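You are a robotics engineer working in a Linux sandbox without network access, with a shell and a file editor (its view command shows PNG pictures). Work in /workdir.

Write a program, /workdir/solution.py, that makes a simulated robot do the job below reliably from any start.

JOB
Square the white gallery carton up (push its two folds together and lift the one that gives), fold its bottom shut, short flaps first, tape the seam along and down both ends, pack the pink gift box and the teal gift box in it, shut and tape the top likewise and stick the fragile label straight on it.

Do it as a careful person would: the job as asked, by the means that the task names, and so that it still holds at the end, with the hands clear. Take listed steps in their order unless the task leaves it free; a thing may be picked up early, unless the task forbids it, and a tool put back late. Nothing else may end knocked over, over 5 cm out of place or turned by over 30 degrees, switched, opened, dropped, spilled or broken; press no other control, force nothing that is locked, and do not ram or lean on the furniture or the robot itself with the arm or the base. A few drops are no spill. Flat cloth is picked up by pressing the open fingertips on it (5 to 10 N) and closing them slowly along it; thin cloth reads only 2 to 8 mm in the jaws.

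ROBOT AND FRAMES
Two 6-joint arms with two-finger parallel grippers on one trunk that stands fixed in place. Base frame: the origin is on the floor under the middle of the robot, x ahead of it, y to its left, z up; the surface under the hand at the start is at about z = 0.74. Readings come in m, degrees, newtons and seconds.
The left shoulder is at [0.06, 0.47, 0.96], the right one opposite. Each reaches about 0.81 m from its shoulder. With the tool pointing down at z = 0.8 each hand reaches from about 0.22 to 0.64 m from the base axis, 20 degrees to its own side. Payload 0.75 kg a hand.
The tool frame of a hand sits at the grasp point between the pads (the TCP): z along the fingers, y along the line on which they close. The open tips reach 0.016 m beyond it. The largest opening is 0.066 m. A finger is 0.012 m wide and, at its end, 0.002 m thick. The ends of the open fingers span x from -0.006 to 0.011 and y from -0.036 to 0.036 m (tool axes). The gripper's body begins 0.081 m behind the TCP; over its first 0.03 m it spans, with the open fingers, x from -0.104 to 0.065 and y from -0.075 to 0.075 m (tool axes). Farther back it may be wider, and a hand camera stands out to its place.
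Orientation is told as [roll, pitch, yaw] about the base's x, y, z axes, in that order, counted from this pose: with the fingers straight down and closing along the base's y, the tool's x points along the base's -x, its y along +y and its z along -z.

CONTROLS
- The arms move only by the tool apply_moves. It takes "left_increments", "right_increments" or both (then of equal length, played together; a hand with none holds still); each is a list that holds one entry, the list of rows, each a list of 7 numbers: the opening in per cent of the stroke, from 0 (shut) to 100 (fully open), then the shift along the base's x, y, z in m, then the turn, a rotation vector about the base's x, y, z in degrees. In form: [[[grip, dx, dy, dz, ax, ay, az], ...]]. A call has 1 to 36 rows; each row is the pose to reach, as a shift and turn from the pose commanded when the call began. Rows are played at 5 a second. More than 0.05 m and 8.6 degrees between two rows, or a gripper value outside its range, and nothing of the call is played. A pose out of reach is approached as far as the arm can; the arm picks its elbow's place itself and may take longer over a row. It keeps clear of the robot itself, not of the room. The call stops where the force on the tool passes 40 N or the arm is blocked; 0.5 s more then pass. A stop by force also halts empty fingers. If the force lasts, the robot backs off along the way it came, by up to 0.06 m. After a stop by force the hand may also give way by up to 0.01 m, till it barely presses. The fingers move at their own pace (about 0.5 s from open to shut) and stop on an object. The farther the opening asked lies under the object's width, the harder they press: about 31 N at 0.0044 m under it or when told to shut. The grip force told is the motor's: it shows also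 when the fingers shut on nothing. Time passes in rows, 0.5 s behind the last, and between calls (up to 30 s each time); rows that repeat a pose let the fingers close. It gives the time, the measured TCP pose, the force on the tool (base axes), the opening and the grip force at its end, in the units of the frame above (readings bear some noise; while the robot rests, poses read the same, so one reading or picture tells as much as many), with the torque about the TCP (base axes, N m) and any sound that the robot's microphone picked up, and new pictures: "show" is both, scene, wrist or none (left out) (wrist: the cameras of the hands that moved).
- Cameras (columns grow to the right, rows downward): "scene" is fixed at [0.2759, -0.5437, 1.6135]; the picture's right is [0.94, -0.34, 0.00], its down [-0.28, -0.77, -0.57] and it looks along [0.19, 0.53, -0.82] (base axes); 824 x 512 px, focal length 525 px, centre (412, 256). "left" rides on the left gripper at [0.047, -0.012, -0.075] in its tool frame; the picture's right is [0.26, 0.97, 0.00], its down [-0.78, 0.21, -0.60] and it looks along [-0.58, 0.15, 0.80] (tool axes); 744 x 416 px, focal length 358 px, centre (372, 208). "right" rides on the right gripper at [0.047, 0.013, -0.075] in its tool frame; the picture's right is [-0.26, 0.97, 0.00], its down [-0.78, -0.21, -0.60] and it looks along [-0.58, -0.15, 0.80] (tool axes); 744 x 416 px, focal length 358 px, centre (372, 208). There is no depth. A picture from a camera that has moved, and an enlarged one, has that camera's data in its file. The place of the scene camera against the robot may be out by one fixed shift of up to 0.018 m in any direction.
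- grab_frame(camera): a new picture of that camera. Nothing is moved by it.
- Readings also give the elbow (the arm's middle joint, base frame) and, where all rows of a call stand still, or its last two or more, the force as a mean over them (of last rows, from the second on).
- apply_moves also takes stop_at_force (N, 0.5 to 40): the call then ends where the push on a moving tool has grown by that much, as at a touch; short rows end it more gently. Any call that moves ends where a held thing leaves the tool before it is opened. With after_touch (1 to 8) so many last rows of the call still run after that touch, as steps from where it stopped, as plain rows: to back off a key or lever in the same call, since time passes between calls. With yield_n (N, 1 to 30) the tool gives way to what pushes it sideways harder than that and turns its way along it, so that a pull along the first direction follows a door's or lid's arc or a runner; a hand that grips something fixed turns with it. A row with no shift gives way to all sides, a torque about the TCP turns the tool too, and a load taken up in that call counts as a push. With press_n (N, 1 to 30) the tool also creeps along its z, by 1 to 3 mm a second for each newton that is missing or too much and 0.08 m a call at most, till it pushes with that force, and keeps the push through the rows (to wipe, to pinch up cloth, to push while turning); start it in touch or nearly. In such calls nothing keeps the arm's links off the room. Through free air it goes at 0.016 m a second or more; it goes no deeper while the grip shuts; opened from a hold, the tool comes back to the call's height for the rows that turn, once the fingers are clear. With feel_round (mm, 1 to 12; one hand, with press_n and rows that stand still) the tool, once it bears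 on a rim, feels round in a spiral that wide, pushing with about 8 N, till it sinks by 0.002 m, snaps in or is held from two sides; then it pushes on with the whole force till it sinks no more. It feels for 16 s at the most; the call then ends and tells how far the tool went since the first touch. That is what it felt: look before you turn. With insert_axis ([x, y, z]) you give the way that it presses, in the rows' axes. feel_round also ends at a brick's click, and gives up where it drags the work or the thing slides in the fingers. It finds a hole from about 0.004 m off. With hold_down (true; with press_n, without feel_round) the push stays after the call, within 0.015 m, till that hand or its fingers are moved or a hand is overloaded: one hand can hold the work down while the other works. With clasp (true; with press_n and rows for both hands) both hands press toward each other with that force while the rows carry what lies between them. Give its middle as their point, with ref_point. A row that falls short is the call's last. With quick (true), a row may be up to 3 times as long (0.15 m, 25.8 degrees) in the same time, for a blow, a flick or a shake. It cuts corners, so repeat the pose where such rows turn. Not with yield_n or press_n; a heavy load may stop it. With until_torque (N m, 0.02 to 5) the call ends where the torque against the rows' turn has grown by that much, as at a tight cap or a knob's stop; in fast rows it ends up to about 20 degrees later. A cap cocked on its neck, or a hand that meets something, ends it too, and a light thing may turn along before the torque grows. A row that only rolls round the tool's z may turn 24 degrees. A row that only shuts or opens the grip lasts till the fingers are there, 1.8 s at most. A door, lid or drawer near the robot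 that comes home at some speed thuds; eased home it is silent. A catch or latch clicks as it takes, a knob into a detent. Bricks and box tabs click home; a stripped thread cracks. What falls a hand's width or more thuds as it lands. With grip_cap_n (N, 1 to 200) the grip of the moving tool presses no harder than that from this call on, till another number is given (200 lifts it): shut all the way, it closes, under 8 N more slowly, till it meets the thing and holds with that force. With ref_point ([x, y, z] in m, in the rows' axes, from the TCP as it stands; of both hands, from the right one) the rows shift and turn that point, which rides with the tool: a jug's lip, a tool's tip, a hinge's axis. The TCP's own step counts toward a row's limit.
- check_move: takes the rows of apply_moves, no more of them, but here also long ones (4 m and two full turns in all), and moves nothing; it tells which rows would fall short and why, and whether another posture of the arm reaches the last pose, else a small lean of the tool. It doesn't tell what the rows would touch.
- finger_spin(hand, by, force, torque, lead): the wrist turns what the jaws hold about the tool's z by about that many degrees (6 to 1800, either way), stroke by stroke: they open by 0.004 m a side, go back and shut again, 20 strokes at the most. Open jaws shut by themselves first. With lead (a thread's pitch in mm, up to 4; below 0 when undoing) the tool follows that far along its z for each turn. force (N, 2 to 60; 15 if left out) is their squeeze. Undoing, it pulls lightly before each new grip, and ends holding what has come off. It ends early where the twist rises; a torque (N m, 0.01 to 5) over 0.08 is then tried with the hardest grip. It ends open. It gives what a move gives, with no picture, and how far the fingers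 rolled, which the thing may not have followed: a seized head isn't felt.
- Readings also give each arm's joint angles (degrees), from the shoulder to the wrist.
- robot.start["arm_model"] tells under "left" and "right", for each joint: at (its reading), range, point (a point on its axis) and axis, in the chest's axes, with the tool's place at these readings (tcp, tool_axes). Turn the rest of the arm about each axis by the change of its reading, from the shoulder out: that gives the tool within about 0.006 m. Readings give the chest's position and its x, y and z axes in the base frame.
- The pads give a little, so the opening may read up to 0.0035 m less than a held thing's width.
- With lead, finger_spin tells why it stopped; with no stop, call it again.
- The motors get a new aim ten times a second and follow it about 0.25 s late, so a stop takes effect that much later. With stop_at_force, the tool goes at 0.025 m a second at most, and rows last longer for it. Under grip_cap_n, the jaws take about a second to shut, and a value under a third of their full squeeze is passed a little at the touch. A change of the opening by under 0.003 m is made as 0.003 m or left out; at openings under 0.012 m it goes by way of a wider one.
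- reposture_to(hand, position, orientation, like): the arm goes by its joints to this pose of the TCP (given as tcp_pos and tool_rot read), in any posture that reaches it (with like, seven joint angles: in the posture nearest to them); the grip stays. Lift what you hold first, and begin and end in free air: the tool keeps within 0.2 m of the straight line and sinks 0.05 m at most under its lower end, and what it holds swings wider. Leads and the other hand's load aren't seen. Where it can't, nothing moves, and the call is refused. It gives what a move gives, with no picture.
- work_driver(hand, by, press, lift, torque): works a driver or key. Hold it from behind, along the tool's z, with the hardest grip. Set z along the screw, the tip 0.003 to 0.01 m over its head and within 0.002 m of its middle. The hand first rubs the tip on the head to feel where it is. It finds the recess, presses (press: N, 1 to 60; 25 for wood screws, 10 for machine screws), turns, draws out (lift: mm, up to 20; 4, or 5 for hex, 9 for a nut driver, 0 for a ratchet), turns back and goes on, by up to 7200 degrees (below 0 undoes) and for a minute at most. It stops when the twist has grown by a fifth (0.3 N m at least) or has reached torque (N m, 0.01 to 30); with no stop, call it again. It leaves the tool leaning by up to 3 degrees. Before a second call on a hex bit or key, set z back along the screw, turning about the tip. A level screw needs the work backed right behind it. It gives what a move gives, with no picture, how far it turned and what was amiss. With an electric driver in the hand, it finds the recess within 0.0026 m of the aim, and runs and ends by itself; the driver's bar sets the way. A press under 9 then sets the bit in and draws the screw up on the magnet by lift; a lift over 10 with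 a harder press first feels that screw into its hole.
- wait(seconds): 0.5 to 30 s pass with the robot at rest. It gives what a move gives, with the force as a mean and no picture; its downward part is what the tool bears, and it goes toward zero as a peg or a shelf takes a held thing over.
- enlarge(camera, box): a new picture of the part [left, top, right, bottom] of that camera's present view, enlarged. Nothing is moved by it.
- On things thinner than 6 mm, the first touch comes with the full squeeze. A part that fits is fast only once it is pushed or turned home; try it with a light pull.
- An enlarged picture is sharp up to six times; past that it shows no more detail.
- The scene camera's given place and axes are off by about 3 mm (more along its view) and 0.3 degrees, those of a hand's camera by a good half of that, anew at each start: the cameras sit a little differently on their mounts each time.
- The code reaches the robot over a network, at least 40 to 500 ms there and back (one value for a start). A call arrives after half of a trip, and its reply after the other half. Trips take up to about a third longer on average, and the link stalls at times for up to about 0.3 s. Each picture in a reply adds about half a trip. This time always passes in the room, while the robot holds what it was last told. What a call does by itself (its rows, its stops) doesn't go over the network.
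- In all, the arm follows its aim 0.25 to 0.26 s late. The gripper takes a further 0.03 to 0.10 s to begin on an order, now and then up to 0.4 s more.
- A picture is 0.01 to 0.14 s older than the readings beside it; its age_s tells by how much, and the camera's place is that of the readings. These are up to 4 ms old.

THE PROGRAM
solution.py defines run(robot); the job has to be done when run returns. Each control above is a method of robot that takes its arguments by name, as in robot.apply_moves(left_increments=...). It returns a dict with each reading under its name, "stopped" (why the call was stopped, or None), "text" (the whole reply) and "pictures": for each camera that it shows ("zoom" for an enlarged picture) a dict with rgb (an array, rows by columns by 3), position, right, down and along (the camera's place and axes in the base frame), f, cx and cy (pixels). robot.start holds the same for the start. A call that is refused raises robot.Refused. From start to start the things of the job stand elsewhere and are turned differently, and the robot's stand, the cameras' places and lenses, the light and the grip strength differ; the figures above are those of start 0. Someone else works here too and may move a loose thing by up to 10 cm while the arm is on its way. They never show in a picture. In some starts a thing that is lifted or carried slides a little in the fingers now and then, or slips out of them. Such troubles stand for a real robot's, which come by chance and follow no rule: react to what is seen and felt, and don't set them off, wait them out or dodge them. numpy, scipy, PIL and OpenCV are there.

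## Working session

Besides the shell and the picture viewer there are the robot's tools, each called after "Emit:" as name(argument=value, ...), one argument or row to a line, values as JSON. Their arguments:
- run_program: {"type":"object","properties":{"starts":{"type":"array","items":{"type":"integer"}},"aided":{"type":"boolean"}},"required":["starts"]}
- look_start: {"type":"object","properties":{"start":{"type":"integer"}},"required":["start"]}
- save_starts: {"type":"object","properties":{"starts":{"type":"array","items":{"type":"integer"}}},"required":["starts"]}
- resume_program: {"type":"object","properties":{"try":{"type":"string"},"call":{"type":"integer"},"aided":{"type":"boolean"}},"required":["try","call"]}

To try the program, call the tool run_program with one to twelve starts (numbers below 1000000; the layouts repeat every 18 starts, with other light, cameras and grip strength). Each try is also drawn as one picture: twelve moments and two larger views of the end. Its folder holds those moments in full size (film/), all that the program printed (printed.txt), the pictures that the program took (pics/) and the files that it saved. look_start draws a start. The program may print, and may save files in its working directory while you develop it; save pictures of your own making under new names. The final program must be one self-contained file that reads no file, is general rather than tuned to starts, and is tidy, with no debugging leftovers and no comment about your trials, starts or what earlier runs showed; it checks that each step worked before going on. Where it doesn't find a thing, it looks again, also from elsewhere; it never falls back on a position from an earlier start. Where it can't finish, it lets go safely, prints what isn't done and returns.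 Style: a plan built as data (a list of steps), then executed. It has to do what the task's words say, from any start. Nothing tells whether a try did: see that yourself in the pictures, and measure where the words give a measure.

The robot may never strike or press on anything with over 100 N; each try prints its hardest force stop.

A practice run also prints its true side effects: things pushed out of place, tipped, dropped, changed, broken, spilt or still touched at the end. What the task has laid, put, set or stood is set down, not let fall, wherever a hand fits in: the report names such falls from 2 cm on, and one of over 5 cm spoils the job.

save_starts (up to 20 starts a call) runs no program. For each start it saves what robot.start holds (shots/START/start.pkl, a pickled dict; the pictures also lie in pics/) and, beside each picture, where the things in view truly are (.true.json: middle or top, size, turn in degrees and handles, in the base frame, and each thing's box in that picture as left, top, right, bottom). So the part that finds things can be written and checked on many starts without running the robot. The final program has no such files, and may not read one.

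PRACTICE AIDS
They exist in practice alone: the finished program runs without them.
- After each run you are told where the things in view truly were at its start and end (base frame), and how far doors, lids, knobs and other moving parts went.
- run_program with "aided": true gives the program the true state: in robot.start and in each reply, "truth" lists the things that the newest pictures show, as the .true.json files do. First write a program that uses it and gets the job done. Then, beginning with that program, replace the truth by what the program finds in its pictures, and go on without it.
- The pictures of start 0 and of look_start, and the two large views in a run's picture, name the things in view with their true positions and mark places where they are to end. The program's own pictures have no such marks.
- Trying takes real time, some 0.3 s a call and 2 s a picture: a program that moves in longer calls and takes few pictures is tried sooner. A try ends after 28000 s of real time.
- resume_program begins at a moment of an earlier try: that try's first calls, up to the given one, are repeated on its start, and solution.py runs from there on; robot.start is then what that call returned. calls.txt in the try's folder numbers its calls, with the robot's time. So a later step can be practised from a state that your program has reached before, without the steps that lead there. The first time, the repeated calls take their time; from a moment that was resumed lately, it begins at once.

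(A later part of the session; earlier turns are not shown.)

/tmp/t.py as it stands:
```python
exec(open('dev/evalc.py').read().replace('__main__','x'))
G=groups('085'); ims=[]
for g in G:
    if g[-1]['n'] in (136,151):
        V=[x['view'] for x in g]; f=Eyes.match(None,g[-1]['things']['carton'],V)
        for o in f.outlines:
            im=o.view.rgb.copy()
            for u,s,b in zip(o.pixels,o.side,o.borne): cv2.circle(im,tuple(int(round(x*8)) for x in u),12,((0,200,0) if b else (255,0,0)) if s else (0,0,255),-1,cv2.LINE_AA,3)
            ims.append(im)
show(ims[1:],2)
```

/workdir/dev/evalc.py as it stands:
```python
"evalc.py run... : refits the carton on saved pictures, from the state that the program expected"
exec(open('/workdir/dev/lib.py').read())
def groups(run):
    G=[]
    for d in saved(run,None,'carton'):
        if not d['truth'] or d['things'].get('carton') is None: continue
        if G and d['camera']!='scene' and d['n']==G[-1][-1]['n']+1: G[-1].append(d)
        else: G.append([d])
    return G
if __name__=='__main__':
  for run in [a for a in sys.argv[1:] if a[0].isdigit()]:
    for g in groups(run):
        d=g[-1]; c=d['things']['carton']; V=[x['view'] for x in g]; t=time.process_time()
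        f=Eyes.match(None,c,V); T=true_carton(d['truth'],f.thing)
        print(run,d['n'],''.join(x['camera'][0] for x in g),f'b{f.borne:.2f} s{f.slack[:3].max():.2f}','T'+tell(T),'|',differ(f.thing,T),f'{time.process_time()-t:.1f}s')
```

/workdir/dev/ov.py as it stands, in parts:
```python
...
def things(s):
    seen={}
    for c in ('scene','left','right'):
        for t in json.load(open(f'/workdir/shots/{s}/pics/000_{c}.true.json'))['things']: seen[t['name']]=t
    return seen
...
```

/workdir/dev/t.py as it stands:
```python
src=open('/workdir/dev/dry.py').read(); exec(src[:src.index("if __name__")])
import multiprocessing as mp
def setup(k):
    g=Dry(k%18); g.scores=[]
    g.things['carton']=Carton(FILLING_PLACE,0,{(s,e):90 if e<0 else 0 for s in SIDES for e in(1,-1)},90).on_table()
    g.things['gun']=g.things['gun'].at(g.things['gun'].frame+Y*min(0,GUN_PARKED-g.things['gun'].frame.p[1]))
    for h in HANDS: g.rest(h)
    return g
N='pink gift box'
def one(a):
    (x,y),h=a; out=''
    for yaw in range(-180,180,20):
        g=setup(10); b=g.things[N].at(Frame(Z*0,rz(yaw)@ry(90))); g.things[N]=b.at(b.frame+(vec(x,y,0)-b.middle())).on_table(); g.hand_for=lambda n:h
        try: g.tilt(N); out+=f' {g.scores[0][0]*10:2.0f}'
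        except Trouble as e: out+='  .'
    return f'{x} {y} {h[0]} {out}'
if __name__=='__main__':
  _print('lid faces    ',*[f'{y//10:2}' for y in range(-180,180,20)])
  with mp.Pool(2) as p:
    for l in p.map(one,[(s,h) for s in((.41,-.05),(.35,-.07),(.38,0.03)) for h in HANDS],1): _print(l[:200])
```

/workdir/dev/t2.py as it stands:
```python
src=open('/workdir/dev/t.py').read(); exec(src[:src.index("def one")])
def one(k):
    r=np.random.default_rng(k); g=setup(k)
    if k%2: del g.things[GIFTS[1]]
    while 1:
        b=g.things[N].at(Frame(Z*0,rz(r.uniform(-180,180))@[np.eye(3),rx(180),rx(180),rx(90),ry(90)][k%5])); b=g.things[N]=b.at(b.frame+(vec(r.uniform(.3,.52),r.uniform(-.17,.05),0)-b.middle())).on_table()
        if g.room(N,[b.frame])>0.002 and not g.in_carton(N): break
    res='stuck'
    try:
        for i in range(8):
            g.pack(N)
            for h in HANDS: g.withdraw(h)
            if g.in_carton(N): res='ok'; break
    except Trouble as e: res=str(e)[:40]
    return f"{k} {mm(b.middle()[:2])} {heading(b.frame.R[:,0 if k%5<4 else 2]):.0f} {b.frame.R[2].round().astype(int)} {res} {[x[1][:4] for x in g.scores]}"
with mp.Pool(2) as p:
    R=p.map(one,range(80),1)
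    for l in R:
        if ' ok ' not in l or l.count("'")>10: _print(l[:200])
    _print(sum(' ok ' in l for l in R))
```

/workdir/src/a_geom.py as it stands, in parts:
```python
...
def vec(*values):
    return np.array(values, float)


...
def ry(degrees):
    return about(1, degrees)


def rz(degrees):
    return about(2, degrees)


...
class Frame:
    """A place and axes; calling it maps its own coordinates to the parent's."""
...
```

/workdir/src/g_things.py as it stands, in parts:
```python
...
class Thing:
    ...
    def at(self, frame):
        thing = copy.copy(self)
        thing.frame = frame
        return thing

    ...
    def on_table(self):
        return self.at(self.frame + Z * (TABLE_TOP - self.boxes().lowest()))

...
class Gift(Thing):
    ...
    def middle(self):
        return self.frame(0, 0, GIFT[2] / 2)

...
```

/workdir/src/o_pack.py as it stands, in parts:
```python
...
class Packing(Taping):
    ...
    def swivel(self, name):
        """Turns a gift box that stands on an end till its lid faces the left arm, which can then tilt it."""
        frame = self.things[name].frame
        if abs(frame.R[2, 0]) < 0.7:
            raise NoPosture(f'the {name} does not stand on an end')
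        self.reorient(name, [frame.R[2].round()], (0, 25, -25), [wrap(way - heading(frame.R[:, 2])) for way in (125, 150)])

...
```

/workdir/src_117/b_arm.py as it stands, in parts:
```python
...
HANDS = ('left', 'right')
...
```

```bash
cd /workdir; cat src/j_hands.py src/i_eyes.py; cat dev/dry.py; cat dev/mk; cat dev/plan.py dev/x7.py
```

```text
# ---------------------------------------------------------------- handling

Held = namedtuple('Held', 'name thing grip')    # grip: the tool's frame in the thing's
Way = namedtuple('Way', 'hand path options opening ignore', defaults=((),))    # as for Mover.choose
LEAD, TRAIL = vec(0.0005, 0, 0.017), vec(0.01, 0, 0.017)    # the two corners of a finger's end
FULL_GRIP = 200


def backed(frame, distance):
    return frame - frame.R[:, 2] * distance


def touching(point, R):
    """The tool frame that has the lowest corner of its shut fingers at the point."""
    return placed(point, R, min((corner + Y * y for corner in (LEAD, TRAIL) for y in (-0.002, 0.002)), key=lambda c: R[2] @ c))


class Hands(Eyes):
    """Takes hold of things and lets them go."""

    def go(self, h, path, step=0.02, **pace):
        self.move(step, **pace, **{h: path})

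    def close_in(self, name, *ways):
        """Takes the hands to the beginnings of their best paths to a thing and looks again from there,
        till the thing has stayed in its place. Gives the paths' options."""
        hands, doubted = [way.hand for way in ways], False
        for _ in range(5):
            chosen = [self.approach(h, path, options() if callable(options) else options, opening, (name, *ignore))
                      for h, path, options, opening, ignore in ways]
            self.settle(*hands, tries=1)
            if not self.glance(name, *hands) and not doubted:
                doubted = self.see(name)
                continue
            starts = {way.hand: way.path(*option)[0] for way, option in zip(ways, chosen)}
            if all(starts[h].near(self.aim(h), 0.015, 8) for h in hands):
                self.move(0.02, **starts)
                self.settle(*hands)
                return chosen
        raise Trouble(f'the {name} does not stay in its place')

    def take(self, h, name, widths, force=FULL_GRIP):
        """Shuts the fingers on a thing, which has to read between these widths."""
        self.go(h, 0.0, hold=3 if force == FULL_GRIP else 5, options={'grip_cap_n': force})
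        if not widths[0] <= self.width(h) <= widths[1]:
            raise Trouble(f'the {name} is not properly in the {h} hand')
        thing = self.things.pop(name)
        self.hold(h, name, thing, thing.frame.inverse() @ self.aim(h))

    def hold(self, h, name, thing, grip):
        self.held[h], self.loads[h] = Held(name, thing, grip), thing.own_shape().at(grip.inverse())

    def carried(self, h):
        """The thing in this hand, where it is now."""
        return self.held[h].thing.at(self.aim(h) @ self.held[h].grip.inverse())

    def see_held(self, h, play, cameras, swings=(0,)):
        """Measures how a thing sits in the hand, and tells whether it was seen there.
        Play is how far it may have shifted and turned, in tool axes; it may also have swung about the pads."""
        name, thing, grip = self.held[h]
        points, pose = self.carried(h).edges()[0], self.pose(h)
        views = [self.picture(camera, name, points) for camera in cameras]
        fits = []
        for swing in swings:
            fits.append(Fit(lambda p: thing.at(pose @ Frame(p[:3], spin(p[3:] + Y * swing)) @ grip.inverse()), play, views))
            if fits[-1].borne > SURE:
                break
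        fit = max(fits, key=lambda fit: fit.borne)
        if fit.borne > 0.45:
            self.hold(h, name, thing, fit.thing.frame.inverse() @ pose)
        return fit.borne > 0.45

    def release(self, h, opening, place=None):
        """Opens the fingers; the thing is then expected at this place, or on the table under the hand."""
        thing = self.carried(h)
        self.things[self.held.pop(h).name] = thing.at(place) if place else thing.on_table()
        self.loads[h] = None
        self.go(h, opening, hold=2)

    def put_down(self, h, place):
        def setting_it_down():
            return [frame + Z * 0.05, frame]

        frame = place @ self.held[h].grip
        self.approach(h, setting_it_down, [()], None, ('table',))
        self.go(h, frame + Z * 0.002, 0.008, hold=2)
        self.release(h, STROKE, place)
        self.go(h, backed(frame, 0.07))

    def tip_height(self, h):
        """How far the shut fingers end above the table."""
        pose = self.pose(h)
        return pose.p[2] - touching(Z * TABLE_TOP, pose.R).p[2]

    def press(self, h, frame, force):
        self.go(h, self.pressing(h, frame, force), 0.005, hold=1)

    def feel_down(self, h, frame):
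        """Goes down to the frame in short steps, and no farther than to a firm touch; a folded arm is stiff."""
        start = self.aim(h)
        for t in np.linspace(0.4, 1, 7):
            self.go(h, start.toward(frame, t), 0.004, hold=1)
            if self.force(h)[2] > 16:
                return

    def lift_off(self, h, height=0.05):
        """Takes a pressing hand straight up from where it truly is."""
        frame = self.pose(h)
        self.go(h, [frame + Z * 0.005, frame + Z * height], 0.01)

    def withdraw(self, h):
        """Gets the hand clear of whatever it is near, and takes it to its place of rest."""
        now, tool, around = self.pose(h), self.tool(h), self.surroundings(h)
        if self.own_boxes(h, self.q(h)[None]).gaps(around)[0] < 0.008:
            back, best = -now.R[:, 2], (-np.inf, None)
            for way in (back, Z, unit(back + Z), unit(back * vec(1, 1, 0) + Z * 0.1)):
                frames = [now + way * distance for distance in np.linspace(0, 0.1, 11)]
                try:
                    q = self.arms[h].follow(frames, self.q(h))
                except Trouble:
                    continue
                best = max(best, (arm_boxes(self.arms[h], q, tool).gaps(around, 0.01).sum(), frames), key=lambda b: b[0])
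            if best[1]:
                self.go(h, [now, best[1][-1]], 0.012)
        self.rest(h)
# ----------------------------------------------------------------- looking

RESTS = [vec(waist, lean, elbow, 0, 180 - lean - elbow, 0) for lean, elbow in ((-15, 125), (-25, 105))
         for waist in range(-50, 71, 20)]
ERROR_SPREAD = np.r_[[1, 1, 1, 3, 3, 4], [4] * 3, [2] * 3, [0.2] * 3]
SCENE_SPREAD = np.r_[[10] * 3, [0.4] * 3]
TABLE_GRID = grid((0.244, 0.72), (-0.74, 0.44), 0.008)
SEARCH_SPOTS = [('scene', None), ('right', (0.47, -0.5)), ('left', (0.47, 0.2)), ('right', (0.47, -0.2)), ('left', (0.47, 0)),
                ('right', (0.33, -0.55)), ('right', (0.56, -0.6)), ('right', (0.35, -0.35))]
NEARBY = grid((-0.12, 0.12), (-0.12, 0.12), 0.008)


def looking(h, point, yaw, pitch, roll, distance):
    """The tool frame from which the hand's camera sees the point clear of the fingers."""
    gaze = unit(vec(-0.66, 0.1 if h == 'left' else -0.1, 0.75))
    return placed(point, aimed(yaw, pitch, roll), CAMERA_PLACE[h] + distance * gaze)


class Eyes(Mover):
    """Takes pictures, and keeps the things' places and the robot's own errors up to date."""

    def __init__(self, robot):
        super().__init__(robot)
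        self.held = {}     # hand: what it holds
        self.casts = {}    # each camera's colour cast
        self.overview = None    # a whole picture of the scene camera
        self.views = []         # those of the last glance

    def own_boxes(self, h, q=None):
        return arm_boxes(self.arms[h], self.q(h) if q is None else q, self.tool(h))

    def picture(self, camera, name=None, points=None):
        """A view for finding the named thing; the scene camera's is enlarged round the points."""
        picture = None
        if camera == 'scene' and points is not None:
            pixels, size = self.overview.project(points), np.array(self.overview.rgb.shape[1::-1])
            middle, half = (pixels.min(0) + pixels.max(0)) / 2, np.ptp(pixels, axis=0) / 2 + 0.05 * self.overview.f
            half = np.minimum(max(half / size) * size, size / 2)
            middle = np.clip(middle, half, size - half)
            box = np.r_[middle - half, middle + half].astype(int).tolist()
            picture = self.call('enlarge', camera='scene', box=box)['pictures']['zoom']
        view = self.view(camera, picture)
        view.arms = Boxes.join([finger_boxes(self.width(h)).at(self.pose(h)) if h == camera else
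                                arm_boxes(self.arms[h], self.q(h), hand_boxes(self.width(h))).grown(0.003)
                                for h in HANDS])
        view.blockers = Boxes.join([view.arms] + [thing.boxes() for other_name, thing in self.things.items()
                                                  if other_name not in (name, 'clutter')]
                                   + [load.at(self.pose(h)) for h, load in self.loads.items()
                                      if load is not None and self.held[h].name != name])
        view.cast = self.casts.get(camera, np.zeros(3))
        return view

    def clear_view(self, points, hands=HANDS):
        """Takes out of the scene camera's way whichever of these arms hides the points."""
        points = points[::max(1, len(points) // 150)]
        for h in hands:
            def hidden(q):
                return self.own_boxes(h, q).grown(0.01).hide(self.overview.frame.p, points).mean()
            if hidden(self.goal[h]) > 0.06:
                self.rest(h, hidden)

    def rest(self, h, cost=lambda q: 0):
        rests = np.array(RESTS)
        free = rests[arm_boxes(self.arms[h], rests, self.tool(h)).gaps(self.surroundings(h), 0.04) > 0.03]
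        if not len(free):
            raise Trouble(f'there is no place for the {h} arm to wait')
        self.travel(h, min(free, key=lambda q: cost(q) + abs(q[0] - min(self.goal[h][0], 10)) / 3000))

    def lookouts(self, h, point, distances, facing, within):
        """Joint angles from which the hand's camera sees the point from about this side, the handiest first."""
        def a_look(*option):
            return [looking(h, point, *option)]

        options = [(yaw, pitch, roll, distance) for distance in distances for roll in (0, 60, -60, 120, -120, 180)
                   for pitch in (0, -20, 25, 50) for yaw in range(-90, 91, 30)]
        options = [o for o in options if unit(a_look(*o)[0](CAMERA_PLACE[h]) - point) @ facing >= cosd(within)]
        ranking = self.choose(h, a_look, options, skip=0)
        return [q[0] for score, _, q in ranking if score > 0.6 * ranking[0][0]]

    def point_camera(self, h, point, distance, facing=Z, within=45):
        self.travel(h, self.lookouts(h, point, [distance], facing, within)[0], STROKE if self.loads[h] is None else None)
        self.call('wait', seconds=0.5)

    def look(self, h, name, *where):
        self.point_camera(h, *where)
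        return self.picture(h, name)

    def sight(self, view, carton, spread, reaches):
        """The outline of the flat carton in a view whose camera may be out by this much, or None."""
        middle = carton.frame.p + grid((-0.08, 0.08), (-0.12, 0.12), 0.01)
        middle = middle[view.shows(middle)]
        if len(middle) < 30:
            return None
        view.cast = view.cast + np.median(view.tint(view.project(middle)[None])[0], 0) * vec(0, 1, 1)
        fit = Fit(lambda p: carton.at(carton.frame.turned(spin(p[:3]), view.frame.p) + p[3:]),
                  np.repeat(spread, 3), [view], reaches)
        return fit.outlines[0] if fit.borne > SURE else None

    def adjust(self, carton, outlines):
        """Finds the errors of arms and cameras, and the carton's place, that explain its outlines."""
        spread = np.r_[ERROR_SPREAD, ERROR_SPREAD, SCENE_SPREAD, 0.02, 0.02, 3]
        points = carton.frame.local(carton.edges()[0])

        def parts(x):
            x = x * spread
            return {'left': x[:15], 'right': x[15:30], None: x[30:36]}, carton.moved(*x[36:])

        def misses(x):
            errors, moved = parts(x)
            offsets = [o.offsets(moved.frame(points), o.view.camera(errors[o.view.arm and o.view.arm.name]))[o.sharp]
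                       * np.sqrt(20 / o.sharp.sum()) / 0.0004 for o in outlines]
            return np.concatenate(offsets + [x])

        solution = least_squares(misses, np.zeros(len(spread)), loss='soft_l1', f_scale=3)
        errors, moved = parts(solution.x)
        for h in HANDS:
            self.arms[h].errors = errors[h]
        self.scene_errors = errors[None]
        self.overview.frame = self.overview.camera(self.scene_errors)
        return moved

    def calibrate(self):
        """Looks at the flat carton from all sides with all cameras. Tells whether it lay still meanwhile."""
        carton, outlines = self.things['carton'], []

        def from_above():
            self.clear_view(carton.edges()[0])
            return self.sight(self.picture('scene', 'carton', carton.edges()[0]), carton, (0.4, 0.012), (0.03, 0.012, 0.005))

        first = from_above()
        for h in HANDS:
            postures = np.array(self.lookouts(h, carton.frame.p + Y * 0.05 * self.arms[h].side, (0.3, 0.23, 0.38), Z, 58))
            visited, good = [], []
            while len(good) < 6 and len(visited) < 12:
                apart = np.min([np.linalg.norm((postures - q) * vec(2, 1.5, 1.5, 1, 1.5, 0.8), axis=1)
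                                for q in visited], axis=0) if visited else -np.arange(len(postures))
                visited.append(postures[np.argmax(apart)])
                self.travel(h, visited[-1], STROKE)
                self.call('wait', seconds=0.6)
                outline = self.sight(self.picture(h, 'carton'), carton, (4, 0.008), (0.07, 0.03, 0.012, 0.005, 0.003))
                if outline is not None:
                    good.append(outline)
            if len(good) < 5:
                return False
            self.casts[h] = np.median([o.view.cast for o in good], 0)
            outlines += good
            self.rest(h)
        last = from_above()
        if first is None or last is None:
            return False
        common, i, j = np.intersect1d(first.index, last.index, return_indices=True)
        if np.median(np.linalg.norm(first.points[i] - last.points[j], axis=1)) > 0.004:
            return False
        self.casts['scene'] = last.view.cast
        self.things['carton'] = self.adjust(carton, outlines + [first, last])
        return True

    def find_flat_carton(self):
        table = grid((0.3, 0.7), (-0.45, 0.35), 0.02) + Z * TABLE_TOP
        self.clear_view(table)
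        view = self.picture('scene', 'carton')
        table = table[view.shows(table)]
        wood = np.median(view.tint(view.project(table)[None])[0], 0)
        view.cast = self.casts['scene'] = view.cast + (wood - vec(0, 0.33, 0.04)) * vec(0, 1, 1)
        guesses = locate([flat_carton().moved(0, 0, turn) for turn in range(-30, 31, 6)], [view], TABLE_GRID, 2)
        fit = max((Fit(lambda p: guess.moved(*p), Thing.spread, [view]) for guess in guesses),
                  key=lambda fit: fit.merit, default=None)
        if fit is None or fit.borne < 0.5:
            raise Trouble('the flat carton was not found')
        self.things['carton'] = carton = fit.thing
        behind = np.arange(carton.frame.p[0] + 0.15, 0.95, 0.005)
        strips = np.stack(np.broadcast_arrays(behind[:, None], carton.frame.p[1] + np.linspace(-0.2, 0.2, 41), TABLE_TOP), -1)
        white = view.likeness('white', view.project(strips)).mean(1) > 0.25
        self.things.setdefault('board', Thing(Frame(vec(behind[np.argmax(np.r_[white[:-1], True])], 0, TABLE_TOP)), BOARD_SHAPE))

    def match(self, thing, views):
        """The best fit of the thing at its known place or, failing that, anywhere near it."""
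        fit = Fit(thing.varied, thing.spread, views)
        if fit.sure() and fit.borne > 0.88:
            return fit
        for form in thing.forms():
            guesses = locate([form.moved(0, 0, turn) for turn in range(-40, 41, 8)], views, NEARBY, 3)
            rival = best_fit(guesses, views)
            if rival and rival.merit > fit.merit + 0.05:
                fit = rival
            if fit.sure() and fit.borne > 0.85:
                break
        return fit

    def adopt(self, name, views):
        fit = self.match(self.things[name], views)
        if fit.sure():
            self.things[name] = fit.thing
        return fit.sure()

    def glance(self, name, *hands):
        """Tells whether the thing is found with the scene camera and those of these hands, which stay put."""
        points, cameras = self.things[name].edges()[0], hands
        if self.overview.within(self.overview.project(points)).mean() > 0.5:
            self.clear_view(points, [h for h in HANDS if h not in hands])
            cameras = 'scene', *hands
        self.views = [self.picture(camera, name, points) for camera in cameras]
        return bool(cameras) and self.adopt(name, self.views)

    def inspect(self, name):
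        """Tells whether the thing is found with the camera of the nearer hand that is free."""
        middle = self.things[name].edges()[0].mean(0)
        for h in sorted(set(HANDS) - set(self.held), key=lambda h: self.arms[h].side * (-0.1 - middle[1])):
            with contextlib.suppress(NoPosture):
                view = self.look(h, name, middle, 0.33)
                self.rest(h)
                return self.adopt(name, [view])
        return False

    def see(self, name):
        """Finds a thing anew: with the arms out of the way, else from a hand, else all over the table."""
        if not self.glance(name) and not self.inspect(name):
            self.search(name, self.things[name])
        return self.things[name]

    def search(self, name, thing):
        """Looks for a thing all over the table, with the scene camera and then with those of the hands.
        A find that is not plain has to be borne out by a second look."""
        table, known = TABLE_GRID + Z * TABLE_TOP, dict(self.things)
        guesses = [form.moved(0, 0, turn) for form in thing.forms() for turn in range(-thing.period // 2, thing.period // 2, 10)]
        guesses = [guess.at(guess.frame - guess.frame.p * vec(1, 1, 0)) for guess in guesses]
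        for camera, spot in SEARCH_SPOTS:
            if camera == 'scene':
                self.clear_view(table)
                view = self.picture('scene', name, table)
            else:
                view = self.look(camera, name, vec(*spot, TABLE_TOP), 0.36)
                self.rest(camera)
            fits = [Fit(guess.varied, guess.spread, [view]) for guess in locate(guesses, [view], TABLE_GRID)]
            fits = [fit for fit in fits if fit.sure() and self.room(name, [fit.thing.frame], fit.thing) > -0.015]
            for fit in sorted(fits, key=lambda fit: -fit.merit):
                self.things[name] = fit.thing
                if fit.borne > 0.96 or self.inspect(name):
                    return
                self.things = dict(known)
        raise Trouble(f'the {name} was not found')
"dry run with ideal perception: dry.py [starts] [v]"
exec(open('/workdir/dev/lib.py').read())
import traceback
V='v' in sys.argv
def print(*a):
    if V: _print(*a)
LAY=pickle.load(open('/workdir/dev/layouts.pkl','rb'))
class R:
    class Refused(Exception): pass
class Dry(Job):
    def __init__(s,k):
        r=R(); r.start=pickle.load(open(f'/workdir/shots/{k}/start.pkl','rb')); s.started=False
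        super().__init__(r); s.started=True; s.overview=s.view('scene',r.start['pictures']['scene']); s.T=T=LAY[k]; s.calls=0; s.rows=0; s.low=[]; s.taped=set(); s.pics=0
        for h in HANDS: s.command[h]=s.read_pose(h)
        c=T['carton']; C=flat_carton().moved(0,0,c['yaw']+90); s.things={'carton':C.at(C.frame+vec(*(c['centre'][:2]-C.base().p[:2]),0))}
        s.things['board']=Thing(Frame(vec(c['centre'][0]+0.27,0,TABLE_TOP)),BOARD_SHAPE)
        for n in GIFTS: s.things[n]=Gift(Frame([*T[n]['centre'][:2],.74],rz(T[n]['yaw'])),n[:4])
        t=T['red tape gun']; s.things['gun']=Gun(Frame(t['centre'],rz(t['yaw'])))
        t=T['fragile label']; s.things['feeder']=Thing(Frame(t['centre'],rz(t['yaw']+90)),FEEDER_SHAPE,'grey')
        s.calibrated=True
    def q(s,h): return s.goal[h] if s.started else super().q(h)
    def pose(s,h):
        f=s.aim(h)
        if sys._getframe(1).f_code.co_name=='lift_fold' and h=='right': return f+Z*(TABLE_TOP-f(fingertip(-1))[2])
        if sys._getframe(1).f_code.co_name=='tape': return f+Z*(s.things['carton'].frame.p[2]+LID-f(TIP)[2])
        return f
    def tip_height(s,h): s.k=getattr(s,'k',0)+1; return (0,0.006,0.003)[min(s.k-1,2)]
    def least_fold(s,sides,*hands): s.glance('carton',*hands); return min(s.things['carton'].flaps[x,1] for x in sides)
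    def call(s,name,**k): s.calls+=1; return {'stopped':None,'text':''}
    def play(s,tracks,hold=0,**o):
        s.rows+=len(s.orders(tracks))
        f=sys._getframe(1)
        while f.f_code.co_name in('move','go','sweep','press','travel','approach','close_in','lift_off','roll','hover','along'): f=f.f_back
        for h,(q,op) in tracks.items():
            q=np.array(q); b=arm_boxes(s.arms[h],q,s.tool(h,max(op),1))
            parts={'trunk':TRUNK,**{n:t.boxes() for n,t in s.things.items() if n not in('carton','label')}}
            if len(tracks)==1: parts['other']=s.own_boxes(other(h))
            else: parts['other']=arm_boxes(s.arms[other(h)],np.array(tracks[other(h)][0]),s.tool(other(h),min(tracks[other(h)][1])))
            for n,p in parts.items():
                d=b.gaps(p,0.02).min()
                if d<0.003 and not (f.f_code.co_name=='tip_over' and n=='other') and not (n in GIFTS+('gun','feeder') and f.f_code.co_name in('take','take_gift','take_gun','release','put_down','put_in','relay','lay_label')): s.low.append(f'{f.f_code.co_name}:{f.f_lineno} {h[0]}-{n} {d*1000:.0f}')
        super().play(tracks,hold,**o)
    def width(s,h): return s.opening[h]
    def take(s,h,name,widths,force=0): s.opening[h]=np.mean(widths); w=s.width; s.width=lambda h:np.mean(widths); super().take(h,name,widths); del s.width
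    def glance(s,name,*hands):
        s.clear_view(s.things[name].edges()[0],[h for h in HANDS if h not in hands]); s.pics+=1+len(hands); return True
    def see_gun(s,*a): return True
    def see_held(s,*a): return True
    def adopt(s,*a): return True
    def picture(s,*a): return None
    def roller(s,twist=0): r=super().roller(twist); r[2]=max(r[2],OVER_TOP-0.004) if abs(r[0])<0.103 and not sys._getframe(1).f_code.co_name=='tape_near_wall' and sys._getframe(2).f_code.co_name!='tape_near_wall' else r[2]; r[0]=OVER_END if sys._getframe(1).f_code.co_name=='tape_near_wall' else r[0]; return r
    def is_taped(s):
        if s.end not in s.taped: return False
        c=s.things['carton']
        for h,sg in (('right',-1),('left',1)): s.travel(h,s.lookouts(h,c.frame(sg*0.08,0,0.04),[0.24],c.frame.R@unit(Z+X*sg),20)[0],STROKE); s.rest(h)
        return True
    def tape(s): super().tape(); s.taped.add(s.end)
    def is_packed(s,n):
        if s.in_carton(n): s.travel('right',s.lookouts('right',s.things['carton'].frame(0,0,-0.01),[0.3],Z,15)[0],STROKE); s.rest('right'); b=s.things.pop(n); s.contents[n]=b.at(s.things['carton'].frame.inverse()@b.frame); return True
    def approach(s,h,path,*a,**k):
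        o=super().approach(h,path,*a,**k); print('    ',h,path.__name__,[x for x in o if not isinstance(x,Frame)],round(s.best,2)); s.scores.append((float(round(s.best,2)),path.__name__)); return o
    def choose(s,*a,**k):
        if a[1].__name__==os.environ.get('WHY'):
            globals()['print']=_print
            for o in a[2][eval(os.environ.get('SL','slice(4)'))]: _print([x for x in o if not isinstance(x,Frame)]); why(s,a[0],a[1](*o),a[3],a[4] if len(a)>4 else ())
            globals()['print']=lambda *a:0
        r=super().choose(*a,**k); s.best=r[0][0]; return r
def one(k):
    g=Dry(k); g.scores=[]; t0=time.time()
    try:
        for st in PLAN[2:]:
            print(st.what,g.calls)
            for a in range(7):
                if getattr(g,st.check.__name__)(*st.arguments): break
                getattr(g,st.act.__name__)(*st.arguments)
                for h in HANDS: g.withdraw(h)
            else: raise Trouble('not achieved')
        res='ok'
    except Trouble as e:
        res=f'{st.what}: {e} '+str([f'{f.name}:{f.lineno}' for f in traceback.extract_tb(e.__traceback__)][1:-1])
        if 'w' in sys.argv:
            tb=e.__traceback__
            while tb.tb_next: tb=tb.tb_next
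            L=tb.tb_frame.f_locals
            if 'options' in L:
                _print(len(L['options']),'options'); globals()['print']=_print
                for o in L['options'][:int(os.environ.get('N',4))]: _print(o); why(g,L['h'],L['path'](*o),L['opening'],L['ignore'])
    _print(k,res,[x for x in sorted(set(g.scores)) if x[0]<0.4],sorted(set(g.low)),flush=True)
if __name__=='__main__':
    ks=[int(x) for x in sys.argv[1:] if x.isdigit()] or range(18)
    import multiprocessing as mp
    if len(ks)==1: one(ks[0])
    else:
        with mp.Pool(2) as p: p.map(one,ks,1)
#!/bin/bash
# mk file [settings...] : builds solution.py with the dev layer; e.g. mk dev/plan.py "RESUME=('078',120)" UNTIL=5
cd /workdir; cat src/[a-y]_*.py dev/dev3.py $1 > solution.py; shift
for a in "$@"; do echo "$a" >> solution.py; done
python3 -m py_compile solution.py && echo built
def experiment(g):
    g.troubles=0
    for i,step in enumerate(PLAN):
        if i<getattr(g,'step',0): continue
        if i>=globals().get('UNTIL',99): break
        g.step=i
        def check(g,*a,step=step):
            g.save(); print(f"== {i} {step.what} @{g.n} t{g.reading['time']:.1f}"); return getattr(g,step.check.__name__)(*a)
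        if not g.achieve(step._replace(check=check,act=getattr(Dev,step.act.__name__))): print('FAILED'); return
        g.step=i+1
    print('finished',g.reading['time'])
def experiment(g):
    mv=g.move
    def move(*a,**k):
        import inspect; f=[x for x in inspect.stack()[1:] if x.function not in('go','press','move','lift_off')][0]
        if f.function=='put_in' and 'path[2:4]' in f.code_context[0] and DROPS:
            t=DROPS.pop(0); A,B=k['right']
            if t is not None:
                mv(*a,right=[g.aim('right').toward(A,min(1,t))]+([A.toward(B,t-1)] if t>1 else []))
                print(' dropping at',t,mm(g.carried('right').frame.p))
                try:
                    if t in SLOW: mv(hold=8,options={'grip_cap_n':1},right=0.0)
                    else: mv(hold=3,right=STROKE)
                    mv(hold=3,right=g.width('right')+0.002); mv(hold=3,right=0.0); raise Slipped('dev')
                finally:
                    n=g.held['right'].name; g.picture('scene','trace'); g.picture('right','trace'); t=g.truth[n]; print(' fell',g.n,t['n'],mm(t['centre']),t['yaw'],t['tilt'],t['foot_top_z'],'in carton',mm(g.things['carton'].frame.local(t['centre'])))
        mv(*a,**k)
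    g.move=move
    plan_experiment(g)
def plan_experiment(g):
    g.troubles=0
    for i,step in enumerate(PLAN):
        if i<getattr(g,'step',0): continue
        if i>=globals().get('UNTIL',99): break
        g.step=i
        def check(g,*a,step=step):
            g.save(); print(f"== {i} {step.what} @{g.n} t{g.reading['time']:.1f}"); return getattr(g,step.check.__name__)(*a)
        if not g.achieve(step._replace(check=check,act=getattr(Dev,step.act.__name__))): print('FAILED'); return
        g.step=i+1
    print('finished',g.reading['time'])
```

```bash
cd /workdir; cat src/e_space.py | sed -n 1,177p; grep -n "def why" -A22 dev/dev3.py
```

```text
# -------------------------------------------------------------- free space


class Boxes:
    """Oriented boxes: middles, axes and half sizes, with any leading dimensions."""

    def __init__(self, middle, axes, half):
        self.middle, self.axes, self.half = middle, axes, np.broadcast_to(half, middle.shape)

    @staticmethod
    def spanning(*spans):
        """Boxes along the axes, each given as (x0, x1, y0, y1, z0, z1)."""
        s = np.array(spans, float).reshape(-1, 3, 2)
        return Boxes(s.mean(2), np.tile(np.eye(3), (len(s), 1, 1)), np.abs(s[..., 1] - s[..., 0]) / 2)

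    @staticmethod
    def join(parts):
        return Boxes(np.concatenate([b.middle for b in parts], -2), np.concatenate([b.axes for b in parts], -3),
                     np.concatenate([b.half for b in parts], -2))

    def carried(self, p, R):
        """The boxes, moved by one pose or by many."""
        return Boxes(p[..., None, :] + self.middle @ np.swapaxes(R, -1, -2), R[..., None, :, :] @ self.axes, self.half)

    def at(self, frame):
        return self.carried(frame.p, frame.R)

    def grown(self, margin):
        return Boxes(self.middle, self.axes, self.half + margin)

    def lowest(self):
        return (self.middle[:, 2] - (np.abs(self.axes[:, 2]) * self.half).sum(1)).min()

    def faces(self, most):
        """Points just inside the faces of a few of the boxes."""
        some = slice(None, None, len(self.middle) // most + 1)
        reach = np.swapaxes(self.axes[some] * np.maximum(self.half[some, None] - 0.003, 0), 1, 2)
        return (self.middle[some, None] + np.concatenate([reach, -reach], 1)).reshape(-1, 3)

    def edges(self, spacing):
        """Points along all but the shortest edges, and the edges' directions."""
        points, ways = [], []
        for middle, axes, half in zip(self.middle, self.axes, self.half):
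            for axis in np.nonzero(half > 0.004)[0]:
                n = int(np.ceil(2 * half[axis] / spacing - 0.01))
                signs = np.stack(np.meshgrid((2 * np.arange(n) + 1) / n - 1, (-1, 1), (-1, 1)), -1).reshape(-1, 3)
                points.append(middle + (np.roll(signs, axis, 1) * half) @ axes.T)
                ways.append(np.tile(axes[:, axis], (4 * n, 1)))
        return np.concatenate(points), np.concatenate(ways)

    def entries(self, eye, points):
        """For each box, line from the eye to a point, and axis: how far along the line
        it comes between the box's faces; infinite where it misses the box."""
        start = np.einsum('kj,kji->ki', eye - self.middle, self.axes)[:, None]
        way = (points - eye) @ self.axes + 1e-12
        a, b = (-self.half[:, None] - start) / way, (self.half[:, None] - start) / way
        near, far = np.minimum(a, b), np.maximum(a, b).min(-1, keepdims=True)
        return np.where((near.max(-1, keepdims=True) < far) & (far > 0), near, np.inf)

    def hide(self, eye, points, beyond=1.0):
        """Whether the line from the eye to each point, lengthened beyond times, meets a box."""
        return (self.entries(eye, points).max(-1) < beyond).any(0)

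    def gaps(self, other, most=0.05):
        """For each of many poses of these boxes, their least separation from the others, capped."""
        shape = self.middle.shape[:1] + other.middle.shape[-2:]
        middle, half = np.broadcast_to(other.middle, shape), np.broadcast_to(other.half, shape)
        axes = np.broadcast_to(other.axes, shape + (3,))
        offset = np.einsum('nakj,nkji->naki', self.middle[:, :, None] - middle[:, None], axes)
        rough = np.linalg.norm(np.maximum(np.abs(offset) - half[:, None], 0), axis=-1)
        n, a, k = np.nonzero(rough - np.linalg.norm(self.half, axis=-1)[..., None] < most)
        t, ha, hb = offset[n, a, k], self.half[n, a], half[n, k]
        edges = np.swapaxes(self.axes[n, a], -1, -2) @ axes[n, k]
        crossed = np.cross(edges[:, :, None], np.eye(3)).reshape(-1, 9, 3)
        length = np.linalg.norm(crossed, axis=-1, keepdims=True)
        normals = np.concatenate([edges, np.broadcast_to(np.eye(3), edges.shape),
                                  np.where(length > 1e-3, crossed / np.maximum(length, 1e-3), X)], 1)
        apart = (np.abs(normals @ t[..., None]) - np.abs(normals) @ hb[..., None]
                 - np.abs(normals @ np.swapaxes(edges, -1, -2)) @ ha[..., None]).max((1, 2))
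        gaps = np.full(shape[0], float(most))
        np.minimum.at(gaps, n, apart)
        return gaps


HAND_BODY = Boxes.spanning((-0.030, 0.032, -0.076, 0.076, -0.104, -0.079),    # rail
                           (-0.114, 0.014, -0.025, 0.025, -0.143, -0.101),    # motor and depth camera
                           (0.030, 0.068, -0.033, 0.033, -0.098, -0.076),     # small camera
                           (-0.035, 0.035, -0.035, 0.035, -0.235, -0.140))    # wrist
FINGER_SLICES = ((-0.004, 0.014, 0.008, 0.000, 0.017), (-0.009, 0.019, 0.015, -0.020, 0.000),
                 (-0.015, 0.026, 0.025, -0.045, -0.020), (-0.027, 0.032, 0.028, -0.079, -0.045))
TABLE_TOP = 0.74
TABLE = Boxes.spanning((0.17, 1.3, -1, 1, 0.6, TABLE_TOP))
TRUNK = Boxes.spanning((-0.3, 0.17, -0.62, 0.62, 0.5, 0.833))


def finger_boxes(opening, skip=0):
    """The fingers in tool axes, without their first skip slices."""
    return Boxes.spanning(*[(x0, x1, side * opening / 2, side * (opening / 2 + thick), z0, z1)
                            for x0, x1, thick, z0, z1 in FINGER_SLICES[skip:] for side in (1, -1)])


def hand_boxes(opening, skip=0):
    return Boxes.join([HAND_BODY, finger_boxes(opening, skip)])


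def link_boxes(a, b, radius):
    along = unit(b - a)
    across = unit(np.cross(Z + 0.01 * X, along))
    half = np.linalg.norm(b - a, axis=-1, keepdims=True) / 2 * X + radius * vec(0.7, 1, 1)
    axes = np.stack([along, across, np.cross(along, across)], -1)
    return Boxes(((a + b) / 2)[..., None, :], axes[..., None, :, :], half[..., None, :])


def arm_boxes(arm, q, tool):
    """The arm at these joint readings, with the boxes that ride on its tool."""
    elbow, wrist, p, R = arm.chain(q + arm.errors[:6])
    shift = arm.errors[6:9] / 1000
    return Boxes.join([tool.carried(p + shift, R), link_boxes(elbow + shift, wrist + shift, 0.038),
                       link_boxes(arm.shoulder + 0 * elbow, elbow, 0.04)])


def find_route(start, goal, gaps, margin=0.015):
    """Corners of a way in joint space along which gaps(q) stays over the margin,
    or over as much of it as the two ends have themselves."""
    ends = gaps(np.array([start, goal]))
    if ends[1] < -0.002:
        raise Trouble('there is no room for the hand')
    weight = vec(1, 1, 0.7, 0.4, 0.5, 0.3)

    def free(a, b):
        q = a + (b - a) * np.linspace(0, 1, 2 + int(np.abs((b - a) * weight).max() / 1.0))[:, None]
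        need = np.minimum(*(gap - 0.001 + 0.0008 * np.abs((q - end) * weight).max(1)
                            for gap, end in zip(ends, (start, goal))))
        return (gaps(q) >= np.minimum(need, margin)).all()

    if free(start, goal):
        return [goal]
    random = np.random.default_rng(0)
    trees = [[start], [-1]], [[goal], [-1]]
    low = np.maximum(np.minimum(start, goal) - vec(35, 45, 35, 50, 45, 60), JOINT_LOW)
    high = np.minimum(np.maximum(start, goal) + vec(35, 15, 35, 50, 45, 60), JOINT_HIGH)
    for i in range(4000):
        (nodes, parents), (others, _) = trees[i % 2], trees[1 - i % 2]
        sample = random.uniform(low, high)
        near = int(np.argmin(np.linalg.norm((np.array(nodes) - sample) * weight, axis=1)))
        reach = random.choice([4, 10, 25]) / np.linalg.norm((sample - nodes[near]) * weight)
        new = nodes[near] + (sample - nodes[near]) * min(1, reach)
        if not free(nodes[near], new):
            continue
        nodes.append(new)
        parents.append(near)
        meet = int(np.argmin(np.linalg.norm((np.array(others) - new) * weight, axis=1)))
        if free(new, others[meet]):
            break
    else:
        raise Trouble('no free way was found for the arm')
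    halves = []
    for (nodes, parents), k in zip(trees, (len(nodes) - 1, meet)[::1 - 2 * (i % 2)]):
        halves.append([])
        while k >= 0:
            halves[-1].append(nodes[k])
            k = parents[k]
    way = halves[0][::-1] + halves[1]
    for _ in range(60):
        if len(way) < 3:
            break
        a, b = np.sort(random.uniform(0, len(way) - 1, 2))
        qa, qb = (way[int(s)] + (way[int(s) + 1] - way[int(s)]) * (s % 1) for s in (a, b))
        if int(a) < int(b) and free(qa, qb):
            way = way[:int(a) + 1] + [qa, qb] + way[int(b) + 1:]
    corners, k = [], 0
    while k < len(way) - 1:
        k = next(j for j in range(len(way) - 1, k, -1) if j == k + 1 or free(way[k], way[j]))
        corners.append(way[k])
    return corners


130:def why(g,h,frames,opening,ignore=(),skip=2):
131-    "prints what limits a path"
132-    tool=g.tool(h,opening,skip)
133-    parts={'trunk':TRUNK,'table':TABLE,**{n:t.boxes() for n,t in g.things.items() if n not in ignore}}
134-    if other(h) not in ignore: parts['other']=arm_boxes(g.arms[other(h)],g.goal[other(h)],g.tool(other(h)))
135-    for q in sorted(g.arms[h].solve(frames),key=lambda q:-leeway(q).min())[:1]:
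136-        print(' leeway',leeway(q).round().tolist(),'q4',q[:,4].round().tolist(),'q2min',q[:,2].min().round())
137-        if np.isfinite(q).all() and leeway(q).min()>-10:
138-            b=arm_boxes(g.arms[h],q,tool)
139-            for n,p in parts.items():
140-                d=b.gaps(p,0.02)
141-                if d.min()<0.015:
142-                    i=int(np.argmin(d)); k=np.argmin([Boxes(b.middle[i:i+1,j:j+1],b.axes[i:i+1,j:j+1],b.half[i:i+1,j:j+1]).gaps(p)[0] for j in range(b.middle.shape[1])])
143-                    print('   ',n,mm(d).tolist(),'box',k,'of',b.middle.shape[1])
144-def run(robot):
145-    g=Dev(robot)
146-    try: experiment(g)
147-    except KeyboardInterrupt: print('halted')
148-    except Exception as e:
149-        import traceback; print('TROUBLE',repr(e),[f'{f.name}:{f.lineno}' for f in traceback.extract_tb(e.__traceback__)][1:])
150-    g.save(); print('end call',g.n,'real',round(time.time()-g.t0),'cpu',round(time.process_time()))
151-def trace(g,stop=99,cams=('scene',),hs=HANDS):
152-    "after each move: a picture, the true carton and the hands"
```

```bash
cd /workdir; time python3 dev/t.py
```

```text
lid faces     -18 -16 -14 -12 -10 -8 -6 -4 -2  0  2  4  6  8 10 12 14 16
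0.41 -0.05 l   8  .  .  .  .  .  .  .  .  .  .  .  7  9  8  6  8  8
0.41 -0.05 r   8  8  2  .  .  .  .  .  .  .  .  .  .  .  .  .  6  8
0.35 -0.07 l   8  .  .  .  .  .  .  .  .  .  .  .  9  9  8  7  8  8
0.35 -0.07 r   8  8  4  .  .  .  .  .  .  .  .  .  .  .  .  .  8  8
0.38 0.03 l   9  9  3  .  .  .  .  .  .  .  .  9  9  9  8  8  8  8
0.38 0.03 r   8  8  7  .  1  .  .  .  .  .  .  .  .  .  .  .  .  6
real	0m15.206s
user	0m27.395s
sys	0m0.393s
```

```bash
cd /workdir; cat > dev/t3.py <<'E'
src=open('/workdir/dev/t.py').read(); exec(src[:src.index("def one")])
def one(a):
    (x,y),h=a; out=''
    for yaw in range(-180,180,20):
        g=setup(10); b=g.things[N].at(Frame(Z*0,rz(yaw)@ry(90))); g.things[N]=b.at(b.frame+(vec(x,y,0)-b.middle())).on_table(); g.hand_for=lambda n:h
        try: g.swivel(N); out+=f' {g.scores[0][0]*10:2.0f}'
        except Trouble as e: out+='  .'
    return f'{x} {y} {h[0]} {out}'
if __name__=='__main__':
  _print('lid faces    ',*[f'{y//10:2}' for y in range(-180,180,20)])
  with mp.Pool(2) as p:
    for l in p.map(one,[(s,h) for s in((.41,-.05),(.35,-.07),(.38,0.03)) for h in HANDS],1): _print(l[:200])
E
python3 dev/t3.py; time python3 dev/t2.py | head -60
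```

```text
lid faces     -18 -16 -14 -12 -10 -8 -6 -4 -2  0  2  4  6  8 10 12 14 16
0.41 -0.05 l   7  .  .  .  .  .  .  .  .  .  .  .  0  9  9  9  9  9
0.41 -0.05 r   9  9  9  9  9  9  9  9  9  9  9 10 10  9  9  9  9  9
0.35 -0.07 l   9  .  .  .  .  .  .  .  .  .  .  .  9  9  9  9  9  9
0.35 -0.07 r   9 10 10 10 10  9  9  9  9 10 10 10 10 10 10 10  9  9
0.38 0.03 l   9  9  9  .  .  .  .  .  .  .  .  9  9  9  9  9  9  9
0.38 0.03 r   9  9  9  9  9  9  9  .  4  6  6  6  6  6  6  6  .  5
1 [369 -77] 162 [ 0  0 -1] stuck ['turn', 'draw', 'draw', 'draw', 'draw', 'draw', 'draw', 'draw']
2 [366   9] -86 [ 0  0 -1] stuck ['turn', 'draw', 'draw', 'draw', 'draw', 'draw', 'draw', 'draw']
6 [376 -89] 14 [ 0  0 -1] stuck ['draw', 'turn', 'draw', 'draw', 'draw', 'draw', 'draw', 'draw']
7 [497   1] 45 [ 0  0 -1] stuck ['draw', 'draw', 'draw', 'turn', 'draw', 'draw', 'draw', 'draw']
8 [ 517 -100] -62 [0 1 0] stuck ['turn', 'draw', 'draw', 'draw', 'draw', 'draw', 'draw', 'draw']
11 [410 -38] -134 [ 0  0 -1] the left hand cannot reach [ 0.368 -0.05 ['draw', 'turn']
12 [325  27] 61 [ 0  0 -1] stuck ['turn', 'draw', 'draw', 'draw', 'draw', 'draw', 'draw', 'draw']
16 [341 -17] 109 [ 0  0 -1] stuck ['turn', 'draw', 'draw', 'draw', 'draw', 'draw', 'draw', 'draw']
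17 [335 -47] 124 [ 0  0 -1] stuck ['turn', 'draw', 'draw', 'draw', 'draw', 'draw', 'draw', 'draw']
18 [ 458 -108] -36 [0 1 0] stuck ['turn', 'draw', 'draw', 'draw', 'draw', 'draw', 'draw', 'draw']
19 [ 504 -110] -29 [-1  0  0] stuck ['draw', 'draw', 'draw', 'draw', 'draw', 'draw', 'draw', 'draw']
21 [433 -14] 101 [ 0  0 -1] stuck ['turn', 'draw', 'draw', 'draw', 'draw', 'draw', 'draw', 'draw']
22 [501 -84] -47 [ 0  0 -1] stuck ['turn', 'draw', 'draw', 'draw', 'draw', 'draw', 'draw', 'draw']
23 [444  18] -139 [0 1 0] stuck ['draw', 'draw', 'draw', 'draw', 'draw', 'draw', 'draw', 'draw']
24 [389 -44] -61 [-1  0  0] stuck ['draw', 'draw', 'draw', 'draw', 'draw', 'draw', 'draw', 'draw']
26 [479 -49] 77 [ 0  0 -1] stuck ['turn', 'draw', 'draw', 'draw', 'draw', 'draw', 'draw', 'draw']
27 [505   4] -64 [ 0  0 -1] stuck ['turn', 'draw', 'draw', 'draw', 'draw', 'draw', 'draw', 'draw']
31 [315 -22] 145 [ 0  0 -1] stuck ['turn', 'draw', 'draw', 'draw', 'draw', 'draw', 'draw', 'draw']
32 [426 -87] -122 [ 0  0 -1] stuck ['draw', 'turn', 'draw', 'draw', 'draw', 'draw', 'draw', 'draw']
33 [425  30] -20 [0 1 0] stuck ['turn', 'draw', 'draw', 'draw', 'draw', 'draw', 'draw', 'draw']
36 [388  27] -115 [ 0  0 -1] stuck ['turn', 'draw', 'draw', 'draw', 'draw', 'draw', 'draw', 'draw']
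37 [370 -71] 73 [ 0  0 -1] stuck ['turn', 'draw', 'draw', 'draw', 'draw', 'draw', 'draw', 'draw']
38 [355 -12] -5 [0 1 0] stuck ['turn', 'draw', 'draw', 'draw', 'draw', 'draw', 'draw', 'draw']
39 [427   4] -70 [-1  0  0] stuck ['draw', 'draw', 'draw', 'draw', 'draw', 'draw', 'draw', 'draw']
41 [487 -93] 118 [ 0  0 -1] stuck ['turn', 'draw', 'draw', 'draw', 'draw', 'draw', 'draw', 'draw']
42 [397  19] 99 [ 0  0 -1] stuck ['turn', 'draw', 'draw', 'draw', 'draw', 'draw', 'draw', 'draw']
43 [ 310 -166] 55 [0 1 0] stuck ['turn', 'draw', 'draw', 'draw', 'draw', 'draw', 'draw', 'draw']
44 [357 -81] -136 [-1  0  0] stuck ['draw', 'draw', 'draw', 'draw', 'draw', 'draw', 'draw', 'draw']
46 [ 317 -110] 146 [ 0  0 -1] stuck ['turn', 'draw', 'draw', 'draw', 'draw', 'draw', 'draw', 'draw']
47 [466 -68] 87 [ 0  0 -1] stuck ['turn', 'draw', 'draw', 'draw', 'draw', 'draw', 'draw', 'draw']
48 [431 -57] -40 [0 1 0] stuck ['turn', 'draw', 'draw', 'draw', 'draw', 'draw', 'draw', 'draw']
49 [431 -84] -49 [-1  0  0] stuck ['draw', 'draw', 'draw', 'draw', 'draw', 'draw', 'draw', 'draw']
51 [ 368 -114] 159 [ 0  0 -1] stuck ['turn', 'draw', 'draw', 'draw', 'draw', 'draw', 'draw', 'draw']
52 [426 -56] 42 [ 0  0 -1] stuck ['draw', 'draw', 'draw', 'draw', 'draw', 'draw', 'draw', 'draw']
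54 [319 -70] 28 [-1  0  0] stuck ['draw', 'draw', 'draw', 'draw', 'draw', 'draw', 'draw', 'draw']
56 [304  46] 81 [ 0  0 -1] stuck ['turn', 'draw', 'draw', 'draw', 'draw', 'draw', 'draw', 'draw']
57 [403  15] 66 [ 0  0 -1] stuck ['turn', 'draw', 'draw', 'draw', 'draw', 'draw', 'draw', 'draw']
58 [ 494 -117] -69 [0 1 0] stuck ['turn', 'draw', 'draw', 'draw', 'draw', 'draw', 'draw', 'draw']
61 [470 -22] -45 [ 0  0 -1] stuck ['turn', 'draw', 'draw', 'draw', 'draw', 'draw', 'draw', 'draw']
62 [465   2] 39 [ 0  0 -1] stuck ['draw', 'draw', 'draw', 'draw', 'draw', 'draw', 'draw', 'draw']
63 [ 344 -132] 2 [0 1 0] stuck ['draw', 'turn', 'draw', 'draw', 'draw', 'draw', 'draw', 'draw']
66 [404  17] 45 [ 0  0 -1] stuck ['turn', 'draw', 'draw', 'draw', 'draw', 'draw', 'draw', 'draw']
67 [328 -57] -31 [ 0  0 -1] stuck ['turn', 'draw', 'draw', 'draw', 'draw', 'draw', 'draw', 'draw']
68 [487 -22] -6 [0 1 0] stuck ['turn', 'draw', 'draw', 'draw', 'draw', 'draw', 'draw', 'draw']
69 [416  20] 29 [-1  0  0] stuck ['draw', 'draw', 'draw', 'draw', 'draw', 'draw', 'draw', 'draw']
71 [416  -3] -89 [ 0  0 -1] stuck ['turn', 'draw', 'draw', 'draw', 'draw', 'draw', 'draw', 'draw']
72 [ 301 -119] 122 [ 0  0 -1] stuck ['turn', 'draw', 'draw', 'draw', 'draw', 'draw', 'draw', 'draw']
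73 [ 367 -111] -3 [0 1 0] stuck ['draw', 'turn', 'draw', 'draw', 'draw', 'draw', 'draw', 'draw']
76 [517 -20] 110 [ 0  0 -1] stuck ['turn', 'draw', 'draw', 'draw', 'draw', 'draw', 'draw', 'draw']
77 [370 -84] -60 [ 0  0 -1] stuck ['turn', 'draw', 'draw', 'draw', 'draw', 'draw', 'draw', 'draw']
78 [501 -56] -29 [0 1 0] stuck ['turn', 'draw', 'draw', 'draw', 'draw', 'draw', 'draw', 'draw']
29
real	1m18.849s
user	2m32.369s
sys	0m0.948s
```

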